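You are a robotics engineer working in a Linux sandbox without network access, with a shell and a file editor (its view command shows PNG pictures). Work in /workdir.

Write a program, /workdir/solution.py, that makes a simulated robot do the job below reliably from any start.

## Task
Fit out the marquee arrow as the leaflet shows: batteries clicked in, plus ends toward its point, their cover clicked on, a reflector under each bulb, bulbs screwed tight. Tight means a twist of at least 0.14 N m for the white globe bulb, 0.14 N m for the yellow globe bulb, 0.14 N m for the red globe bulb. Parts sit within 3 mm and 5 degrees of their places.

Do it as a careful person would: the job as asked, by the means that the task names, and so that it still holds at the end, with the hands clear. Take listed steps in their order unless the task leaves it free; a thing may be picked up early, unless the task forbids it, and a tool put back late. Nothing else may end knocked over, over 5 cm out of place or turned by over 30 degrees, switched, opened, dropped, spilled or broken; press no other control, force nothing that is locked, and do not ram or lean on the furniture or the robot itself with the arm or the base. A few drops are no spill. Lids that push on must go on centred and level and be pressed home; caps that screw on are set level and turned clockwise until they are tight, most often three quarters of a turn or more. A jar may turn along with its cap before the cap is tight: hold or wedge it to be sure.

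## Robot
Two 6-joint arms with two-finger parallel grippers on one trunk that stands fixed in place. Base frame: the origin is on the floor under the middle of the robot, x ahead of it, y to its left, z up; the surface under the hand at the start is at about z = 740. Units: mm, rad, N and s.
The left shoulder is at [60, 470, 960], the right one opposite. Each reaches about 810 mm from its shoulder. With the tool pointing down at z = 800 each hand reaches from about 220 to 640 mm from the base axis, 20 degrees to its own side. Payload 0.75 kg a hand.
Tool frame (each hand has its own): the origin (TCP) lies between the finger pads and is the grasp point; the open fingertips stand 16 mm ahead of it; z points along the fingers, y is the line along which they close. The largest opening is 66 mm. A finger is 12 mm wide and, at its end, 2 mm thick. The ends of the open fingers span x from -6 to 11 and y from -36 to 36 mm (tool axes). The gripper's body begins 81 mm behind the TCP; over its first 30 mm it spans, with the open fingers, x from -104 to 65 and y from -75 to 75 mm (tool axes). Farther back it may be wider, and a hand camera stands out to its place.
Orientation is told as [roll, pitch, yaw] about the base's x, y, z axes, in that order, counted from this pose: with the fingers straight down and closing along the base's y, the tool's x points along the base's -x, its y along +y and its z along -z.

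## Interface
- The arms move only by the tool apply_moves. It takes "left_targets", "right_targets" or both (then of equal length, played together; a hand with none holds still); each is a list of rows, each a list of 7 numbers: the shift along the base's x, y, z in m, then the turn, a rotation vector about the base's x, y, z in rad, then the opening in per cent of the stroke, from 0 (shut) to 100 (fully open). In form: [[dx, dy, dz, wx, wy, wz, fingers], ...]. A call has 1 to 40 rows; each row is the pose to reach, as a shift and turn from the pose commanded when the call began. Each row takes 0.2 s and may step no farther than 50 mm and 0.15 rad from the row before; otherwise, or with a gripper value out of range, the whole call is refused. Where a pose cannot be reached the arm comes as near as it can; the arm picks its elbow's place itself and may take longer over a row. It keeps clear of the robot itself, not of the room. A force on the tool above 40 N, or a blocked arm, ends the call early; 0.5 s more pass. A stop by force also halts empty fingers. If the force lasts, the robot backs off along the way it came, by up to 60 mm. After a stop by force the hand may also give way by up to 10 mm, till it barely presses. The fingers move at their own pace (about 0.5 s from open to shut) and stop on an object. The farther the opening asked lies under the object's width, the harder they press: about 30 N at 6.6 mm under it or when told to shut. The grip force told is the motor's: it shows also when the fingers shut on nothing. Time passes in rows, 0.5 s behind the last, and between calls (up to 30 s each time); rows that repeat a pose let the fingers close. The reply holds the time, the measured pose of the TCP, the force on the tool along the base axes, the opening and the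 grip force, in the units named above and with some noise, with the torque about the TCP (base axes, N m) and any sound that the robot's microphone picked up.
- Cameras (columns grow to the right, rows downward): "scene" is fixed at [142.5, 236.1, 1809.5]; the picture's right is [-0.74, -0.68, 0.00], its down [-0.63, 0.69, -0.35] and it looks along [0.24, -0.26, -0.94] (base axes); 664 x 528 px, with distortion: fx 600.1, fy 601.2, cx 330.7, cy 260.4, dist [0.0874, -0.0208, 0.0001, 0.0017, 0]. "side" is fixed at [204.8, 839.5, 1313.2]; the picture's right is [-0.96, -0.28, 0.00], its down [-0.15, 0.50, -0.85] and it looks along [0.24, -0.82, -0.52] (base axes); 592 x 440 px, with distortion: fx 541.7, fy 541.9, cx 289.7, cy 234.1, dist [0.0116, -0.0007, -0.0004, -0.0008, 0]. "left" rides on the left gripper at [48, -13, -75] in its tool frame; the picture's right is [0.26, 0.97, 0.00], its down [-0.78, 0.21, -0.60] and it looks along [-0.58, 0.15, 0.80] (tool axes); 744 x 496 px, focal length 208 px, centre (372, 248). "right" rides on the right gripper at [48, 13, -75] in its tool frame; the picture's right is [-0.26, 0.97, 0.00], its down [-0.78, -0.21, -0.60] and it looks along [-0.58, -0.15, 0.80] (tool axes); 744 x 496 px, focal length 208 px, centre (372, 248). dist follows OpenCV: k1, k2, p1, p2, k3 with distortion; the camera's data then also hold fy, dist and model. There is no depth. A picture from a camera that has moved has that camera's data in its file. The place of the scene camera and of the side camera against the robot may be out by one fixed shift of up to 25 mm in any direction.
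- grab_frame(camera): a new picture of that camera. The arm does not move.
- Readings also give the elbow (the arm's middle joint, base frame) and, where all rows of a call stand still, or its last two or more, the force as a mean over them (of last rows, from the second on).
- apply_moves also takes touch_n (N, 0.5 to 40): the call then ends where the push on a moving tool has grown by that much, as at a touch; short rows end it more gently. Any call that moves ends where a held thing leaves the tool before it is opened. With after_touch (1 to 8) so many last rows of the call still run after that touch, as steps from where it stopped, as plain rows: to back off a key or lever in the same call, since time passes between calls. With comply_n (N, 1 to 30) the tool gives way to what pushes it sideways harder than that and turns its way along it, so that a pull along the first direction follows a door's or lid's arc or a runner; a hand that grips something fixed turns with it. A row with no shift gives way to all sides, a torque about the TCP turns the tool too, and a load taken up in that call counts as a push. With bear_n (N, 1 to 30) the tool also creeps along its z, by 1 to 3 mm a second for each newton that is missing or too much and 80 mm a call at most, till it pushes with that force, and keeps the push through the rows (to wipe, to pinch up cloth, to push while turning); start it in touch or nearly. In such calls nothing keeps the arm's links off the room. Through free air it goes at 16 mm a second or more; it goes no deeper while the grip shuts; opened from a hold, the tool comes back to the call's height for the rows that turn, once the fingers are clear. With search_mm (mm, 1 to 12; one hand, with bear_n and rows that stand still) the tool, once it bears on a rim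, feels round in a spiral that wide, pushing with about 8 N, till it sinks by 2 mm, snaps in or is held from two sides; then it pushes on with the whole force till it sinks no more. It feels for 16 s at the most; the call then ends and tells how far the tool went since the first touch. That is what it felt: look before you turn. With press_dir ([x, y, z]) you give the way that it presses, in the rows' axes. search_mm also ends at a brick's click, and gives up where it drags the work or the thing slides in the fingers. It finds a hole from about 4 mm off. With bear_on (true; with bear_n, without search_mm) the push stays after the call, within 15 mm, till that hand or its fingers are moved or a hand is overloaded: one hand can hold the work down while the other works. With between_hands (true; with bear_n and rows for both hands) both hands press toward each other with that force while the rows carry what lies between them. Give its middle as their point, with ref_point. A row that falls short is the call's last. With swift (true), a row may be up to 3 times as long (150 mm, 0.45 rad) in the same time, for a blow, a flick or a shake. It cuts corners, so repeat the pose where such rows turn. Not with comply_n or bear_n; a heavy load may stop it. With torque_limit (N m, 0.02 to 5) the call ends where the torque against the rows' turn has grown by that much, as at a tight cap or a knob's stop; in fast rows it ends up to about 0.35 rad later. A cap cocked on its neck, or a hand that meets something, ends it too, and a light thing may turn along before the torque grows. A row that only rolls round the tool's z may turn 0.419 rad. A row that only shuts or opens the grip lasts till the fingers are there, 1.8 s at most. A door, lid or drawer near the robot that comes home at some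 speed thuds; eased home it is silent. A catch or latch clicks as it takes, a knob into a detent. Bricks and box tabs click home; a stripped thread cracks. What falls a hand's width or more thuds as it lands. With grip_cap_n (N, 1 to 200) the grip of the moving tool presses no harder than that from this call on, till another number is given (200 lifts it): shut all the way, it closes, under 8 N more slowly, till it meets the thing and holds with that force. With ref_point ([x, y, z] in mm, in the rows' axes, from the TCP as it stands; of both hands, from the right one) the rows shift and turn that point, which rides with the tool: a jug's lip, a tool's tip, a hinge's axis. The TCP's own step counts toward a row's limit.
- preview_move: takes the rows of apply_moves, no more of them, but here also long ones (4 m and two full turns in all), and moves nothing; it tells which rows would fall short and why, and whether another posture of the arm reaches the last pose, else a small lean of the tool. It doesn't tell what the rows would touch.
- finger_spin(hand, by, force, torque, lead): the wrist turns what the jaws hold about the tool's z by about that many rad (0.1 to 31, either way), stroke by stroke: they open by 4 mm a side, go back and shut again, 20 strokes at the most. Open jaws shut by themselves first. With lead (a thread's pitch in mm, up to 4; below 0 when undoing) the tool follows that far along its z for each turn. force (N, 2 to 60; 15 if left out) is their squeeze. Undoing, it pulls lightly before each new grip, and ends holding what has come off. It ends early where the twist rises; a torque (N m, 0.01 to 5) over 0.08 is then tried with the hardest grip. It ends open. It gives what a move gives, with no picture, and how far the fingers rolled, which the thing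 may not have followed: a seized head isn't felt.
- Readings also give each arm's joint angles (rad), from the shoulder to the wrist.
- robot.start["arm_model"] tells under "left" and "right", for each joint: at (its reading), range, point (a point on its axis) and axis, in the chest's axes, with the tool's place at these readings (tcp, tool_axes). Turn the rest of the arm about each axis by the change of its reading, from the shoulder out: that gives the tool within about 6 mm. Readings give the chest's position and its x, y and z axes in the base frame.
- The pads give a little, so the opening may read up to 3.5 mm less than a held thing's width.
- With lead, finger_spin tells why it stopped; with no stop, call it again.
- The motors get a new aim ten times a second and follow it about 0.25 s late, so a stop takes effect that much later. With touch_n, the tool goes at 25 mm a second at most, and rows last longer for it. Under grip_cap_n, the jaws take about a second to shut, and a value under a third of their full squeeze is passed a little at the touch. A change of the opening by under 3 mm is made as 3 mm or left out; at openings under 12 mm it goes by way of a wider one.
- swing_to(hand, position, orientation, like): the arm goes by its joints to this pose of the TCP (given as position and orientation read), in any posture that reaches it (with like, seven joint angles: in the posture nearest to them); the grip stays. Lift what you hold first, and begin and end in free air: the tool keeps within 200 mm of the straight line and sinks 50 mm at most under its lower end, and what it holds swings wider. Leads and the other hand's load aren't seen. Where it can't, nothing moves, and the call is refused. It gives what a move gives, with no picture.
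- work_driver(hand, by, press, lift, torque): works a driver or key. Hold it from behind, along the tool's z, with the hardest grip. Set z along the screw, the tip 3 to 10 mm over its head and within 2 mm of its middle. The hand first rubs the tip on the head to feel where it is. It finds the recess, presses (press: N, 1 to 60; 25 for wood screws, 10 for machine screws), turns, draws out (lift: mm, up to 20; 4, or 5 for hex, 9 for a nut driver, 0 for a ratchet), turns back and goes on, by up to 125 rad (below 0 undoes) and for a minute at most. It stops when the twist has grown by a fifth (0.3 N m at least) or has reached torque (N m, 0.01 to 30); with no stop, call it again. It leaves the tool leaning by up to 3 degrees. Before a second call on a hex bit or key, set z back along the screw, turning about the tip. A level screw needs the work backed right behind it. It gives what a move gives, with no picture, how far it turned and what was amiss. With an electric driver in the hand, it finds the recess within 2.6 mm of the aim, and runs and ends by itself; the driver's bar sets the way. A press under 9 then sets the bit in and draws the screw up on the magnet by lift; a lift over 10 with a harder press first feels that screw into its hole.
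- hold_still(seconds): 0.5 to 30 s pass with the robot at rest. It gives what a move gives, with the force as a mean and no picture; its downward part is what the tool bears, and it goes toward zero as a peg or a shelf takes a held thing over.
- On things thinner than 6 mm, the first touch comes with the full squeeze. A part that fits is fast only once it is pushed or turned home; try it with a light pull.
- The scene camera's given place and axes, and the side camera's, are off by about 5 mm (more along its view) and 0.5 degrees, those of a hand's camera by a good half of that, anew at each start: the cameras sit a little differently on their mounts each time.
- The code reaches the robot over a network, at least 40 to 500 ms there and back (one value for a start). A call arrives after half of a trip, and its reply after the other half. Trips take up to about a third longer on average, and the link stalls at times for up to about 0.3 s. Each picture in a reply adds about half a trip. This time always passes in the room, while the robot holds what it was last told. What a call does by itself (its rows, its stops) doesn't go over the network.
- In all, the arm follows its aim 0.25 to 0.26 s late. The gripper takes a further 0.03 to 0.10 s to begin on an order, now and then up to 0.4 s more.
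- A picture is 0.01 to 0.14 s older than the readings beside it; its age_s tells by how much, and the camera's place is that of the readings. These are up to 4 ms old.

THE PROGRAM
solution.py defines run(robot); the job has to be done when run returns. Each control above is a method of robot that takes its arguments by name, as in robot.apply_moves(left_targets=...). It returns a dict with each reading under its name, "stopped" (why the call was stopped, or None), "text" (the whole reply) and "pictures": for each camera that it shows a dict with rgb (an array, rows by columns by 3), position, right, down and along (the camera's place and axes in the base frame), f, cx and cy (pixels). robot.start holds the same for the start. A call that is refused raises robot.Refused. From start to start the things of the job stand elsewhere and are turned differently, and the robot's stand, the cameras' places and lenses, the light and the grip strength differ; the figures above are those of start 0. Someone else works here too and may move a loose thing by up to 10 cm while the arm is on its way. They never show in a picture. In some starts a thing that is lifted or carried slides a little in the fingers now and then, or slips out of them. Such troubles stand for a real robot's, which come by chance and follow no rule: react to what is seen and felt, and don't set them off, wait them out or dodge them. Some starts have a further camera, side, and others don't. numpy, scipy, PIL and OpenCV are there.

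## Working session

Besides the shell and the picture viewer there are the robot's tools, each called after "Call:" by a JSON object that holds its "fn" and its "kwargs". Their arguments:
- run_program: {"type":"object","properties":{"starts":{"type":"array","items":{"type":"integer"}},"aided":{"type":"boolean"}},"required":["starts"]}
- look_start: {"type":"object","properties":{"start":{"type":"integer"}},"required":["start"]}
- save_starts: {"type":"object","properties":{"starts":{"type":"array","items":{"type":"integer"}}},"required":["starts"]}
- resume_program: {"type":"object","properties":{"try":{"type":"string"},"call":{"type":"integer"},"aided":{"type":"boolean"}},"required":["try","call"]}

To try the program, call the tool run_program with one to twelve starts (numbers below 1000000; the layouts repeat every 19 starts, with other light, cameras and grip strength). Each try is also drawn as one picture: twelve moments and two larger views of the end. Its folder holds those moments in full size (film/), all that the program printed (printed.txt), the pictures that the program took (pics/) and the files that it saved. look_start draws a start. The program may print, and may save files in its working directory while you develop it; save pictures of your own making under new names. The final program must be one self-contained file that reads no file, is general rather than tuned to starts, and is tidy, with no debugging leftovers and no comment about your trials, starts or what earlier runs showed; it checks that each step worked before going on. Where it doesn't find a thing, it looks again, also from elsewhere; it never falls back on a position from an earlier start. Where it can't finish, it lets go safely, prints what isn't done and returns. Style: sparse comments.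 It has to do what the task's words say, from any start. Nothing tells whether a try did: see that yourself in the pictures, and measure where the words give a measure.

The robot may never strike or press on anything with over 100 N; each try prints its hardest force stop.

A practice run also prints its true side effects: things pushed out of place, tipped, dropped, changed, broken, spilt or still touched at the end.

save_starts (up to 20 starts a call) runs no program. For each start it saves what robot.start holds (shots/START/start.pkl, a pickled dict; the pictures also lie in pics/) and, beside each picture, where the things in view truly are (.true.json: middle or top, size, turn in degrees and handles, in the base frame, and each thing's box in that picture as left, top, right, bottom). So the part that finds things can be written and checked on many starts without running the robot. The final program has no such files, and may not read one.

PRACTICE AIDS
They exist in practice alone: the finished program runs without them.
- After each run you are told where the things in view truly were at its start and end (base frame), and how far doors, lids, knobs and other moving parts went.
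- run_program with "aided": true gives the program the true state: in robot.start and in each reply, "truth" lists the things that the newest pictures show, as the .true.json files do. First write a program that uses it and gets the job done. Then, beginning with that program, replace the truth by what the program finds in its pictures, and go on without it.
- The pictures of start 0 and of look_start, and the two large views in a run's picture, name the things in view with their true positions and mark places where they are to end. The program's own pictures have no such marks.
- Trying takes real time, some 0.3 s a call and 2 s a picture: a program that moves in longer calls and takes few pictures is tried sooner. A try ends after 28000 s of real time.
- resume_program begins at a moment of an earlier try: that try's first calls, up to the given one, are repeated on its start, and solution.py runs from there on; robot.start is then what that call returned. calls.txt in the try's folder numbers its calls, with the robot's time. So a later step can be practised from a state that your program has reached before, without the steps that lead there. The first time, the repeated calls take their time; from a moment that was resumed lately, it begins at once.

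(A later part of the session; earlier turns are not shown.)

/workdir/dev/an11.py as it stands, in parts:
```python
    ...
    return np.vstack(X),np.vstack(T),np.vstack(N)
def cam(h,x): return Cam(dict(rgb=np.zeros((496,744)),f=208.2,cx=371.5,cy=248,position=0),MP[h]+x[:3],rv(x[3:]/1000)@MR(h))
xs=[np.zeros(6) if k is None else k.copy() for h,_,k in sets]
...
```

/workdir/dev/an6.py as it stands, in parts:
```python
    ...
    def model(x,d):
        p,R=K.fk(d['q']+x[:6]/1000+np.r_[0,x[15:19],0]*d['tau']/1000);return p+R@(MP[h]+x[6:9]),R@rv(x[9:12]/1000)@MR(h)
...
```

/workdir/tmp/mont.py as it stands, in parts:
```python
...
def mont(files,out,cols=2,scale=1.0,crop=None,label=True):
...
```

```bash
mkdir -p /workdir/src; cd /workdir; cat > src/a_core.py <<'E'
"""Fits out the marquee arrow: batteries, cover, reflectors, bulbs."""
import copy
import math
from functools import cached_property

import cv2
import numpy as np
from scipy.optimize import least_squares
from scipy.spatial.transform import Rotation

cv2.setNumThreads(1)

TABLE = 740.0
UP = np.array([0.0, 0.0, 1.0])
DOWNWARD = np.diag([-1.0, 1.0, -1.0])
STROKE = 66.0


class Trouble(Exception):
    """A step did not work."""


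# ---------------------------------------------------------------- geometry

def vec(*values):
    return np.array(values, float)


def norm(v):
    return float(np.linalg.norm(v))


def unit(v):
    return v / (np.linalg.norm(v, axis=-1, keepdims=True) + 1e-12)


def rot(v):
    return cv2.Rodrigues(np.asarray(v, float))[0]


def rotvec(R):
    return Rotation.from_matrix(R).as_rotvec()


def rot_y(a):
    c, s = math.cos(a), math.sin(a)
    return np.array([[c, 0, s], [0, 1, 0], [-s, 0, c]])


def rot_z(a):
    c, s = math.cos(a), math.sin(a)
    return np.array([[c, -s, 0], [s, c, 0], [0, 0, 1]])


def wrap(a):
    return (a + math.pi) % (2 * math.pi) - math.pi


def heading(v):
    return math.atan2(v[1], v[0])


def angle(a, b):
    return math.acos(np.clip(unit(a) @ unit(b), -1, 1))


def turn_onto(a, b):
    """The least rotation that takes direction a to direction b."""
    return rot(unit(np.cross(a, b)) * angle(a, b))


class Pose:
    def __init__(self, p, R=None):
        self.p = np.array(p, float)
        self.R = np.eye(3) if R is None else R

    def __mul__(self, other):
        return Pose(self.p + self.R @ other.p, self.R @ other.R)

    def __call__(self, points):
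        return np.asarray(points, float) @ self.R.T + self.p

    @property
    def inv(self):
        return Pose(-self.R.T @ self.p, self.R.T)

    @property
    def yaw(self):
        return heading(self.R[:, 0])

    def shifted(self, d):
        return Pose(self.p + d, self.R)

    def nudged(self, x):
        return Pose(self.p + x[:3], rot(x[3:]) @ self.R)

    def minus(self, other):
        return np.r_[self.p - other.p, rotvec(self.R @ other.R.T)]


def flat(x, y, yaw, z=TABLE):
    return Pose([x, y, z], rot_z(yaw))


def pointing(p, yaw, lean=0.0):
    """Tool pose, fingers down, that leans toward its yaw about the closing line."""
    return Pose(p, rot_z(yaw) @ rot_y(-lean) @ DOWNWARD)


# -------------------------------------------------------------------- arms

class Chain:
    """Kinematics of one arm. Errors: 6 joint zeros, 3 shifts, 2 tilts, 3 lengths."""

    def __init__(self, model, chest, errors=np.zeros(14)):
        self.model, self.chest = model, chest
        points = np.array(model['point'])
        upper = points[3] - points[1]
        hand = np.array(model['tcp']) - points[5]
        side = model['axis'][0][2]
        self.signs = vec(side, 1, 1, side, 1, side)
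        self.bend = math.atan2(norm(upper[:2]), upper[2]) - model['at'][1]
        self.lengths = vec(norm(upper), norm(points[5] - points[3]), norm(hand)) + errors[11:]
        self.zeros = errors[:6]
        self.base = Pose(chest + points[1] + errors[6:9], rot(np.r_[errors[9:11], 0]))
        self.limits = np.delete(model['range'], 2, 0)

    def frames(self, q):
        q = q + self.zeros
        waist = self.base.R @ rot_z(q[0])
        elbow = self.base.p + self.lengths[0] * (waist @ rot_y(q[1] + self.bend))[:, 2]
        forearm = waist @ rot_y(q[1] + q[2]) @ rot_z(q[3])
        wrist = elbow + self.lengths[1] * forearm[:, 2]
        R = forearm @ rot_y(q[4]) @ rot_z(q[5])
        points = [self.base.p, self.base.p, elbow, wrist, wrist, wrist]
        axes = [waist[:, 2], waist[:, 1], waist[:, 1], forearm[:, 2], forearm[:, 1], R[:, 2]]
        return Pose(wrist + self.lengths[2] * R[:, 2], R), np.array(points), np.array(axes)

    def pose(self, q):
        return self.frames(q)[0]

    def jacobian(self, q):
        tool, points, axes = self.frames(q)
        return np.vstack([np.cross(axes, tool.p - points).T, axes.T])

    def span(self, tool):
        return norm(tool.p - self.lengths[2] * tool.R[:, 2] - self.base.p)

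    def joints(self, tool):
        """Elbow-up joint angles; out of reach the arm is stretched toward the pose."""
        tool = self.base.inv * tool
        a, b, c = self.lengths
        w = tool.p - c * tool.R[:, 2]
        d = min(norm(w), a + b - 1e-6)
        q0 = heading(w)
        inner = math.acos(np.clip((a * a + d * d - b * b) / (2 * a * d), -1, 1))
        q1 = math.atan2(norm(w[:2]), w[2]) - inner - self.bend
        q2 = math.acos(np.clip((d * d - a * a - b * b) / (2 * a * b), -1, 1)) + self.bend
        M = (rot_z(q0) @ rot_y(q1 + q2)).T @ tool.R
        wrist = heading(M[:, 2]), math.acos(np.clip(M[2, 2], -1, 1)), math.atan2(M[2, 1], -M[2, 0])
        return vec(q0, q1, q2, *wrist) - self.zeros


class Arm:
    """Moves one arm in calibrated space and makes up for its joints' friction."""

    PLAY = vec(5.5, 12.5, 9.0, 4.0, 3.0, 5.0) * 1e-3
    STIFFNESS = vec(45, 100, 95, 15, 35, 10)
    SPAN = 594.0

    def __init__(self, robot, name):
        start = robot.start
        self.robot, self.name = robot, name
        self.side = 1 if name == 'left' else -1
        self.nominal = self.chain = Chain(start['arm_model'][name], np.array(start['chest position']))
        along = unit(vec(-0.5766, 0.1528 * self.side, 0.8026))
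        right = unit(np.cross(np.cross(along, [0.256 * self.side, 0.9667, 0]), along))
        self.nominal_mount = self.mount = Pose([48.2, -12.75 * self.side, -75.0],
                                               np.c_[right, np.cross(along, right), along])
        self.opening = STROKE
        self.read(start)
        self.command = Pose(self.nominal.pose(self.q).p, DOWNWARD)
        self.aim = self.nominal.joints(self.command)
        self.bias = self.aim - self.q
        self.slack = np.zeros(6)

    @property
    def tool(self):
        return self.chain.pose(self.q)

    def read(self, reply):
        def get(key):
            return np.array(reply[f'{self.name}_{key}'], float)

        turn = Rotation.from_euler('xyz', get('orientation')).as_matrix()
        self.q = self.nominal.joints(Pose(get('position'), turn @ DOWNWARD))
        self.width = float(get('width'))
        self.force, self.torque = get('wrist_force'), get('torque')
        self.reply = reply

    def reaches(self, tool, margin=0.0):
        if self.chain.span(tool) > self.SPAN - margin:
            return False
        q = self.chain.joints(tool)
        inside = (q > self.chain.limits[:, 0] + 0.1) & (q < self.chain.limits[:, 1] - 0.1)
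        return bool(inside.all() and q[4] > 0.3 and abs(q[3]) < 1.5)

    def line(self, q, goal, pace=45.0):
        """Joint rows of an eased straight move from the joints q."""
        start, end = self.chain.pose(q), self.chain.joints(goal)
        change = goal.minus(start)
        lean = np.cross(start.R[:, 2], goal.R[:, 2])
        lean = unit(lean) * angle(start.R[:, 2], goal.R[:, 2])
        steps = max(norm(change[:3]) / pace, norm(change[3:]) / 0.14, np.abs(end - q).max() / 0.2)
        count = int(1.3 * steps) + 2
        rows = []
        for t in np.linspace(0, 1, count + 1)[1:]:
            s = t + 0.3 * t * t * (1 - t) * 3 - 0.3 * t * (1 - t) ** 2
            row = self.chain.joints(Pose(start.p + s * change[:3], rot(s * lean) @ start.R))
            row[5] = q[5] + s * (end[5] - q[5])
            rows.append(row)
        return rows

    def aims(self, rows, force=None):
        """Motor aims that lead each joint through its friction, plus a force at the tool."""
        aims, last, slack = [], self.q.copy(), self.slack.copy()
        for row in rows:
            moving = np.abs(row - last) > 6e-4
            slack = np.where(moving, np.sign(row - last) * self.PLAY, slack)
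            last = np.where(moving, row, last)
            aims.append(last + self.bias + slack + self.strain(row, force))
        return aims, slack

    def strain(self, q, force):
        if force is None:
            return 0.0
        return self.chain.jacobian(q)[:3].T @ force / 1000 / self.STIFFNESS

    def send(self, aims, openings=None, **options):
        """Plays motor aims, split to the robot's limits; returns why it stopped, if it did."""
        openings = np.broadcast_to(self.opening if openings is None else openings, len(aims))
        rows, last = [], self.aim
        for aim, opening in zip(aims, openings):
            step = self.nominal.pose(aim).minus(self.nominal.pose(last))
            parts = int(max(norm(step[:3]) / 48, norm(step[3:]) / 0.145)) + 1
            rows += [(last + (aim - last) * (k + 1) / parts, opening) for k in range(parts)]
            last = aim
        while rows:
            targets = []
            for aim, opening in rows[:40]:
                change = self.nominal.pose(aim).minus(self.command)
                if norm(change[3:]) > 2.9:
                    break
                targets.append([*(change[:3] / 1000), *change[3:], 100 * opening / STROKE])
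            reply = self.robot.apply_moves(**{self.name + '_targets': targets}, **options)
            self.aim, self.opening = rows[len(targets) - 1]
            self.command = self.nominal.pose(self.aim)
            rows = rows[len(targets):]
            self.read(reply)
            if reply['stopped']:
                self.resync()
                return reply['stopped']
        return None

    def resync(self):
        """After a stop the robot commands about the pose where the tool stands."""
        self.bias, self.slack = np.zeros(6), np.zeros(6)
        self.aim = self.q.copy()
        self.command = self.nominal.pose(self.aim)

    def follow(self, rows, openings=None, free=True, **options):
        """Moves through joint rows; in free air it also learns where the friction lies."""
        before = self.q
        aims, slack = self.aims(rows)
        stopped = self.send(aims, openings, **options)
        if not stopped and free:
            resting = np.clip(self.aim - self.q - self.bias, -self.PLAY, self.PLAY)
            moved = np.abs(np.array(rows + [self.q]) - before).max(0) > 4e-3
            self.slack = np.where(moved, slack, resting)
            self.bias = self.aim - self.q - self.slack
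        elif not stopped:
            self.slack = slack
        return stopped

    def move(self, *goals, opening=None, pace=45.0, free=True, **options):
        rows = [self.q]
        for goal in goals:
            rows += self.line(rows[-1], goal, pace)
        return self.follow(rows[1:], opening, free, **options)

    def settle(self, goal, within=0.6, tries=4):
        """Corrects the pose until the tool is within so many mm of the goal."""
        for _ in range(tries):
            error = self.tool.minus(goal)
            if norm(error[:3]) + 40 * norm(error[3:]) < within + 0.15:
                break
            stopped = self.move(goal, pace=12.0)
            if stopped:
                return stopped
        return None

    def grip(self, opening, **options):
        return self.send([self.aim] * 2, np.clip(opening, 0, STROKE), **options)

    def look(self):
        picture = self.robot.grab_frame(camera=self.name)['pictures'][self.name]
        view = View(picture)
        self.q = view.q = self.nominal.joints(view.pose * self.nominal_mount.inv)
        view.arm, view.width = self, self.width
        view.pose = self.tool * self.mount
        return view
E
cat > src/b_see.py <<'E'


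# ----------------------------------------------------------------- cameras

FINGER_EDGES = np.array([[[-2.8, 0.33, 12.55], [-23.94, 6.14, -45.87]],
                         [[8.1, 2.52, 15.19], [14.56, 16.15, -16.82]],
                         [[7.0, 0.12, 15.86], [0.52, 0.0, 15.6]],
                         [[-19.12, 7.75, -60.96], [-19.16, 7.74, -69.96]],
                         [[18.63, 27.05, -60.08], [18.54, 27.14, -66.04]]])
FINGER_HULLS = [[[8, 0, 16], [8, 2.4, 16], [-1.6, 0, 16], [-1.6, 2.4, 16], [18.8, 5.5, -38],
                 [18.8, 25, -38], [-26.5, 6.5, -53], [-26.5, 27, -53], [-24, 7, -59], [18, 7, -59]],
                [[x, y, z] for y in (6, 27) for x, z in
                 ((18.6, -38), (23.5, -44), (25, -49), (24.6, -54), (22, -57.5), (18.6, -59), (0, -50))],
                [[x, y, z] for x in (-19.2, 18.7) for y in (7.6, 27.2) for z in (-57, -72)]]


def sample(image, uv):
    uv = np.asarray(uv, np.float32)
    shape = uv.shape[:-1]
    if not uv.size:
        return np.zeros(shape + image.shape[2:], image.dtype)
    uv = uv.reshape(-1, shape[-1] if len(shape) > 1 else 1, 2)
    values = cv2.remap(image, uv[..., 0], uv[..., 1], cv2.INTER_LINEAR, borderMode=cv2.BORDER_REPLICATE)
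    return values.reshape(shape + image.shape[2:])


class View:
    """One picture with its camera."""

    def __init__(self, picture):
        self.rgb = picture['rgb'].astype(np.float32)
        self.focal = vec(picture['f'], picture.get('fy', picture['f']))
        self.centre = vec(picture['cx'] - 0.5, picture['cy'])
        self.dist = picture.get('dist')
        u, _, v = np.linalg.svd(np.c_[picture['right'], picture['down'], picture['along']])
        self.pose = Pose(picture['position'], u @ v)
        self.arm = None

    def project(self, points, pose=None):
        pose = pose or self.pose
        local = (np.asarray(points, float) - pose.p) @ pose.R
        xy = local[..., :2] / np.maximum(local[..., 2:], 1.0)
        if self.dist is not None:
            k1, k2, p1, p2, k3 = self.dist
            x, y = xy[..., 0], xy[..., 1]
            r = np.minimum(x * x + y * y, 2)
            g = 1 + r * (k1 + r * (k2 + r * k3))
            xy = np.stack([x * g + 2 * p1 * x * y + p2 * (r + 2 * x * x),
                           y * g + 2 * p2 * x * y + p1 * (r + 2 * y * y)], -1)
        return np.clip(xy * self.focal + self.centre, -9999, 9999)

    @cached_property
    def hidden(self):
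        """Pixels at the picture's border or behind the fingers."""
        mask = np.ones(self.rgb.shape[:2], np.uint8)
        mask[3:-3, 3:-3] = 0
        if self.arm:
            mask[465:] = 1
            for side in (1, -1):
                for hull in FINGER_HULLS:
                    points = (np.array(hull) + [0, self.width / 2, 0]) * [1, side, 1]
                    uv = self.project(points, self.arm.mount).round().astype(np.int32)
                    cv2.fillConvexPoly(mask, cv2.convexHull(uv), 1)
        return cv2.dilate(mask, np.ones((5, 5), np.uint8))

    def sees(self, points):
        return sample(self.hidden, self.project(points)) == 0

    @cached_property
    def red(self):
        return self.rgb @ np.float32([1, -2, 1])

    @cached_property
    def green(self):
        return -self.red

    @cached_property
    def blue(self):
        return self.rgb @ np.float32([-1, 0, 1])

    @cached_property
    def bright(self):
        return self.rgb @ np.float32([0.3, 0.4, 0.3])

    @cached_property
    def dark(self):
        return -self.bright


# ------------------------------------------------------------ edge fitting

def segment(a, b, outward, count, feature):
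    """Edge points: (places, tangents, outward directions, the feature that is higher inside)."""
    a, b = np.asarray(a, float), np.asarray(b, float)
    places = a + np.linspace(0, 1, count)[:, None] * (b - a)
    return places, np.tile(unit(b - a), (count, 1)), np.tile(outward, (count, 1)).astype(float), feature


def arc(centre, radius, angles, feature, outward=1):
    radial = np.c_[np.cos(angles), np.sin(angles), np.zeros(len(angles))]
    return centre + radius * radial, np.cross(UP, radial), outward * radial, feature


def search_edges(view, feature, uv, normals, reach):
    """The strongest falling step of a feature along each normal: offset and strength."""
    steps = np.arange(-reach - 1, reach + 1.01, 0.5)
    along = normals[:, ::-1] * [1, -1]
    line = uv[:, None] + steps[:, None] * normals[:, None]
    image = view.rgb if feature == 'any' else getattr(view, feature)
    profile = sum(sample(image, line + k * along[:, None]) for k in (-1, 0, 1)) / 3
    slope = cv2.GaussianBlur(profile[:, :-2] - profile[:, 2:], (5, 1), 1.0)
    if feature == 'any':
        colour = slope - slope.mean(2, keepdims=True)
        slope = np.sqrt((slope ** 2).mean(2) + 4 * (colour ** 2).sum(2))
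    steps = steps[1:-1]
    best = np.argmax((slope * (1 - 0.5 * (steps / reach) ** 2))[:, 1:-1], 1) + 1
    a, b, c = (slope[np.arange(len(best)), best + k] for k in (-1, 0, 1))
    offset = steps[best] + 0.5 * np.clip(0.5 * (a - c) / np.minimum(a - 2 * b + c, -1e-6), -1, 1)
    return offset, b * ((b >= a) & (b >= c))


class Fit:
    """A model's pose from its edges in one picture, held near a prior pose by spread."""

    def __init__(self, view, model, prior, spread, reaches=(8, 5, 3, 2), start=None, masked=True):
        self.pose, self.score, self.count, self.info = start or prior, 0.0, 0, np.zeros((6, 6))
        spread = np.asarray(spread, float)
        self.stiffness = np.linalg.inv(spread) if spread.ndim == 2 else np.diag(1 / spread ** 2)
        for reach in reaches:
            places, targets, normals, total = self.measure(view, model, reach, masked)
            if len(places) < 6:
                self.score, self.count = 0.0, 0
                return
            for scale in (reach / 2, reach / 4, max(reach / 6, 0.35)):
                misfit = self.step(view, prior, places, targets, normals, scale)
            self.count = int((np.abs(misfit) < 0.8).sum())
            self.score = self.count / total

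    def measure(self, view, model, reach, masked):
        found, total = [], 0
        for places, tangents, outward, feature in model(self.pose.inv(view.pose.p)):
            world = self.pose(places)
            uv = view.project(world)
            along = unit(view.project(self.pose(places + 0.1 * tangents)) - uv)
            normals = along[:, ::-1] * [1, -1]
            normals *= np.sign(((view.project(self.pose(places + 0.1 * outward)) - uv) * normals).sum(1))[:, None]
            seen = view.sees(world) if masked else ((uv > 4) & (uv < vec(*view.rgb.shape[1::-1]) - 5)).all(1)
            if not seen.any():
                continue
            total += seen.sum()
            places, uv, normals = places[seen], uv[seen], normals[seen]
            offset, strength = search_edges(view, feature, uv, normals, reach)
            targets = uv + offset[:, None] * normals
            good = strength > 4
            if masked:
                good &= sample(view.hidden, targets) == 0
            found.append(np.c_[places, targets, normals][good])
        found = np.vstack(found) if found else np.zeros((0, 7))
        return found[:, :3], found[:, 3:5], found[:, 5:], total

    def step(self, view, prior, places, targets, normals, scale):
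        world = self.pose(places)
        uv = view.project(world)
        misfit = ((uv - targets) * normals).sum(1)
        slopes = np.stack([((view.project(world + 0.01 * e) - uv) * normals).sum(1) for e in np.eye(3)], 1) / 0.01
        J = np.c_[slopes, np.cross(world - self.pose.p, slopes)]
        weights = 1 / (1 + (misfit / scale) ** 2) ** 2 / max(0.6, scale) ** 2
        self.info = J.T @ (weights[:, None] * J)
        pull = J.T @ (weights * misfit) + self.stiffness @ self.pose.minus(prior)
        change = -np.linalg.solve(self.info + self.stiffness, pull)
        self.pose = self.pose.nudged(change)
        return misfit + J @ change

    @property
    def doubt(self):
        return np.sqrt(np.diag(np.linalg.inv(self.info + self.stiffness)))


def finger_model(width):
    outward = [[-1, 0, 0], [1, 1, 0], [0, 0, 1], [-1, 0, 0], [1, 1, 0]]
    edges = []
    for side in (vec(1, 1, 1), vec(1, -1, 1)):
        for ends, out, count in zip(FINGER_EDGES + [0, width / 2, 0], outward, (14, 12, 4, 6, 4)):
            edges.append(segment(*(ends * side), side * out, count, 'dark'))
    return lambda eye: edges


# --------------------------------------------------------------- the arrow

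OUTLINE = np.array([[-190, -46.9], [15.2, -46.9], [15.2, -114.75], [190, 0],
                    [15.2, 114.75], [15.2, 46.9], [-190, 46.9]])
WALL, WALL_TOP, FLOOR = 2.7, 19.9, 3.3
SOCKETS = np.array([[-67.9, 0, 0], [2.15, 0, 0], [56.2, 44.95, 0], [56.2, -44.95, 0], [112.2, 0, 0]])
SOCKET_RADIUS, SOCKET_TOP = 9.35, 21.8
HOLDER = vec(-138, 0, 0)
SLOT_PITCH = 18.2


def walls():
    for a, b in zip(OUTLINE, np.roll(OUTLINE, -1, 0)):
        along = unit(np.r_[b - a, 0])
        yield np.r_[a, 0], np.r_[b, 0], along, np.cross(along, UP)


def tube_edges(eye, foot, radius, height, feature, count=9):
    """Outline of an upright cylinder."""
    facing = heading(eye - foot)
    half = math.acos(min(1, radius / norm((eye - foot)[:2])))
    return [arc(foot, radius, facing + half * np.linspace(-0.85, 0.85, count), feature),
            arc(foot + height * UP, radius, facing + math.pi + (math.pi - half) * np.linspace(-0.9, 0.9, count), feature)]


def arrow_model(bare=range(5)):
    """Outline of the red walls and of the sockets that are still bare."""
    def edges(eye):
        parts = []
        for a, b, along, out in walls():
            ahead = (eye - a) @ out
            a, b, count = a + 6 * along, b - 6 * along, int(norm(b - a) / 6)
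            outer = UP * (0 if ahead > 0 else WALL_TOP)
            inner = UP * (FLOOR if ahead < -WALL else WALL_TOP) - WALL * out
            parts += [segment(a + outer, b + outer, out, count, 'red'), segment(a + inner, b + inner, -out, count, 'red')]
        for k in bare:
            parts += tube_edges(eye, SOCKETS[k] + FLOOR * UP, SOCKET_RADIUS, SOCKET_TOP - FLOOR, 'dark', 6)
        return merged(parts)
    return edges


def merged(parts):
    features = sorted({part[3] for part in parts})
    return [(*(np.vstack([part[k] for part in parts if part[3] == feature]) for k in range(3)), feature)
            for feature in features]
E
cat > src/c_cal.py <<'E'


# ------------------------------------------------------------- calibration

class Calibration:
    """Estimates an arm's joint zeros and its camera's mount from views of the arrow and the fingers."""

    SPREAD = np.r_[0.02, 0.015, 0.015, 0.04, 0.03, 0.06, 3, 3, 3, 0.004, 0.004, 1, 1, 1, 3, 3, 3, 0.004, 0.004, 0.004]
    SCATTER = vec(0.3, 0.3, 0.3, 0.0012, 0.0012, 0.0012)

    def __init__(self, arms, arrow):
        self.arms, self.guess = arms, vec(*arrow.p[:2], arrow.yaw)
        self.spread = np.r_[np.tile(self.SPREAD, len(arms)), 20, 20, 0.03]
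        self.x = np.zeros(len(self.spread))
        self.cov = np.eye(len(self.x))
        self.sightings, self.fingers = [], []

    def unpack(self, x, arm):
        k = len(self.SPREAD) * self.arms.index(arm)
        errors = (x * self.spread)[k:k + len(self.SPREAD)]
        return Chain(arm.nominal.model, arm.nominal.chest, errors[:14]), arm.nominal_mount.nudged(errors[14:])

    def arrow(self, x):
        return flat(*(self.guess + (x * self.spread)[-3:]))

    def misfits(self, x):
        parts = {arm: self.unpack(x, arm) for arm in self.arms}
        rows = []
        for arm, q, seen, weight in self.sightings:
            chain, mount = parts[arm]
            rows.append(weight @ seen.minus((chain.pose(q) * mount).inv * self.arrow(x)))
        for arm, seen, weight in self.fingers:
            rows.append(weight @ seen.minus(parts[arm][1].inv))
        return np.concatenate([row / (1 + row @ row / 60) ** 0.25 for row in rows] + [x])

    def weight(self, fit, camera, scatter):
        """The fitted pose in the camera's frame, and the weight of an error in it."""
        turn = np.kron(np.eye(2), camera.R.T)
        cov = turn @ np.linalg.inv(fit.info + 1e-6 * np.eye(6)) @ turn.T
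        seen = camera.inv * fit.pose
        lever = np.eye(6)
        lever[:3, 3:] = np.cross(np.eye(3), seen.p).T
        cov += lever @ np.diag(scatter ** 2) @ lever.T
        return seen, np.linalg.inv(np.linalg.cholesky(cov))

    def solve(self):
        result = least_squares(self.misfits, self.x, method='lm', xtol=1e-4, ftol=1e-4)
        self.x, self.cov = result.x, np.linalg.inv(result.jac.T @ result.jac)
        for arm in self.arms:
            arm.chain, arm.mount = self.unpack(self.x, arm)

    def add_fingers(self, view):
        arm = view.arm
        own = copy.copy(view)
        own.pose = arm.mount
        fit = Fit(own, finger_model(view.width), Pose([0, 0, 0]), [3, 3, 3, 0.005, 0.005, 0.005],
                  (22, 14, 8, 4, 2), masked=False)
        if fit.score > 0.6:
            self.fingers.append((arm, *self.weight(fit, arm.mount, self.SCATTER / 2)))
            self.solve()
        return fit.score > 0.6

    def add_arrow(self, view):
        def expected(x):
            chain, mount = self.unpack(x, view.arm)
            return view.pose * (chain.pose(view.q) * mount).inv * self.arrow(x)

        view.pose = view.arm.chain.pose(view.q) * view.arm.mount
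        prior = expected(self.x)
        J = np.array([expected(self.x + 0.01 * e).minus(prior) for e in np.eye(len(self.x))]).T / 0.01
        cov = 2 * J @ self.cov @ J.T + np.diag((4 * self.SCATTER) ** 2)
        draws = np.random.default_rng(0).multivariate_normal(np.zeros(6), cov, 3000)
        middle = np.vstack([segment(a, b, out, 12, '')[0] - out * WALL / 2 + UP * 12 for a, b, _, out in walls()])
        turned = np.einsum('nij,kj->nki', Rotation.from_rotvec(draws[:, 3:]).as_matrix() @ prior.R, middle)
        redness = cv2.GaussianBlur(np.clip(view.red, 0, 50) * (view.hidden == 0), (0, 0), 2.0)
        scores = sample(redness, view.project(turned + prior.p + draws[:, None, :3])).sum(1)
        fits = [Fit(view, arrow_model(), prior, cov, (12, 8, 5, 3, 2), prior.nudged(draws[k]))
                for k in np.argsort(-scores)[:5]]
        fit = max(fits, key=lambda f: f.count)
        good = fit.score > 0.6 and fit.count > 80
        if good:
            self.sightings.append((view.arm, view.q, *self.weight(fit, view.pose, self.SCATTER)))
            self.solve()
        return good
E
cat > dev/t_cal.py <<'E'
import sys,pickle,time
exec(''.join(open(f'/workdir/src/{f}.py').read() for f in('a_core','b_see','c_cal')))
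sys.path.insert(0,'/workdir/tmp');from mont import mont
np.set_printoptions(linewidth=200,suppress=True,precision=2)
class R: pass
for run,c in [('003_start0',(523+15,-23-10,-95+1)),('003_start13',(527-20,-133+12,-90))]:
    D=pickle.load(open(f'/workdir/runs/{run}/log.pkl','rb'));r=R();r.start=D['start']
    arms=[Arm(r,h) for h in('left','right')];cal=Calibration(arms,flat(c[0],c[1],np.radians(c[2])))
    def view(arm,e):
        r.grab_frame=lambda camera:dict(pictures=e['pics']);arm.read(e['r']);return arm.look()
    t=time.time();ims=[]
    for N in (5,18):
      for arm in arms:
        L=[e for e in D['log'] if e['h']==arm.name and 'pics' in e and e['w']==100]
        for k,e in enumerate(L[:N]):
            if N>5 and k<5: continue
            v=view(arm,e)
            if k<3: print(cal.add_fingers(v),end=' ')
            print(cal.add_arrow(v),end='; ')
      print(time.time()-t);x=cal.x*cal.spread;S=np.r_[[1e3]*6,1,1,1,1e3,1e3,1,1,1,1,1,1,1e3,1e3,1e3]
      print(x[:20]*S,'\n',x[20:40]*S,cal.arrow(cal.x).p,np.degrees(cal.arrow(cal.x).yaw))
      for arm in arms:
        E=[]
        for e in [e for e in D['log'] if e['h']==arm.name and 'pics' in e and e['w']!=100]:
            v=view(arm,e);A=cal.arrow(cal.x);f=Fit(v,arrow_model(),A,[3,3,3,.01,.01,.01])
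            P=arm.tool.p*[1,1,0]+[0,0,760];E.append(np.r_[f.pose(A.inv(P))-P,f.pose.minus(A)[3:]*1000,f.score])
            if len(ims)<4 and len(E)<3: im=v.rgb[...,::-1].copy();im[v.hidden>0,1]+=60;ims.append(im.clip(0,255).astype(np.uint8))
        E=np.array(E);print('  test',arm.name,'mean',E.mean(0),'sd',E.std(0),'minscore',E[:,6].min())
mont(ims,'/workdir/tmp/a.png',2,.7)
E
python3 dev/t_cal.py
```

```text
True True; True True; True True; True; True; True True; True True; True True; True; True; 2.6613759994506836
[ 13.38   0.71  -4.84 -30.3   27.01  77.89   0.05   1.05  -1.04  -1.28   3.31   0.14   0.74   0.3   -0.22  -1.47  -2.27  -3.3   -1.29   1.49] 
 [-16.36  -1.85   8.96  51.14  -4.25  15.02   0.35  -1.29  -0.04   0.3   -0.05  -0.09  -0.17  -0.07  -2.49   1.82   4.01  -0.68  -2.6    1.15] [520.41 -22.34 740.  ] -95.01359614756143
  test left mean [-0.16 -0.04  0.16  1.08 -1.13  0.25  0.84] sd [0.16 0.26 0.44 1.08 1.3  0.84 0.05] minscore 0.7587412587412588
  test right mean [ 0.22 -0.   -0.02 -1.57 -0.11 -0.16  0.76] sd [0.28 0.44 0.36 1.78 2.22 1.33 0.06] minscore 0.6407185628742516
True; True; True; True; True; True; True; True; True; True; True; True; True; True; True; True; True; True; True; True; True; True; True; True; True; True; 12.339874744415283
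[ 12.6   -1.51  -2.5  -29.53  27.23  76.44   0.12   1.45  -1.54  -2.21   4.43  -0.03   0.31   0.33  -0.18  -1.45  -2.21  -3.31  -1.89   1.66] 
 [-13.34  -3.93   8.16  50.26  -0.59  18.56   0.3   -1.7   -1.73   0.69  -0.47   0.09  -0.27  -0.02  -2.46   1.78   4.03  -1.06  -3.05   0.88] [519.28 -21.76 740.  ] -95.00684061816952
  test left mean [-0.07  0.1   0.03  0.37 -0.45  0.31  0.83] sd [0.13 0.23 0.37 0.89 1.51 0.76 0.04] minscore 0.7587412587412588
  test right mean [ 0.14  0.13 -0.05 -1.24 -0.15  0.2   0.75] sd [0.19 0.33 0.36 1.47 1.97 0.97 0.05] minscore 0.6686746987951807
True True; True True; True True; True; False; True True; True True; True True; True; True; 2.4646482467651367
[ -7.93  -0.42 -10.72  -6.08 -19.77 -35.01  -0.63  -0.02  -2.74  -2.82   4.76  -0.42   0.35   0.43  -2.41  -0.66  -0.38   1.63  -0.38   0.61] 
 [  1.89   5.33  -8.27 -34.73  28.91  51.16   0.2    0.39  -1.88  -1.04   0.28  -0.43   0.16  -0.09  -2.07   1.42   2.24   5.21   0.65   0.77] [ 526.35 -137.64  740.  ] -90.80988820172004
  test left mean [ 0.11  0.17 -0.03  0.81 -1.55  0.42  0.83] sd [0.26 0.29 0.5  0.94 1.11 0.77 0.06] minscore 0.6727272727272727
  test right mean [-0.01 -0.05 -0.05  0.06 -0.86  0.22  0.85] sd [0.2  0.17 0.36 0.76 2.13 0.91 0.06] minscore 0.7331288343558282
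True; True; True; True; False; True; True; True; True; True; True; True; True; True; True; True; True; True; True; True; True; True; True; True; True; True; 11.563517570495605
[ -7.57  -1.89  -8.82  -4.44 -21.78 -34.67  -0.65  -0.51  -2.51  -3.43   7.95  -0.32   0.25  -0.01  -2.41  -0.69  -0.4    1.8   -0.28   0.61] 
 [  1.19   2.14  -7.35 -34.42  30.03  50.92   0.22   0.89  -2.25  -2.19   1.68  -0.58   0.15  -0.11  -2.06   1.38   2.22   4.96   0.71   0.58] [ 526.09 -137.72  740.  ] -90.84800518449572
  test left mean [-0.02  0.01  0.01  0.27 -0.82  0.61  0.83] sd [0.2  0.2  0.43 1.04 1.09 0.82 0.06] minscore 0.6636363636363637
  test right mean [ 0.03 -0.09 -0.07 -0.1  -0.07  0.5   0.85] sd [0.18 0.16 0.36 0.8  2.12 0.84 0.05] minscore 0.7331288343558282
```

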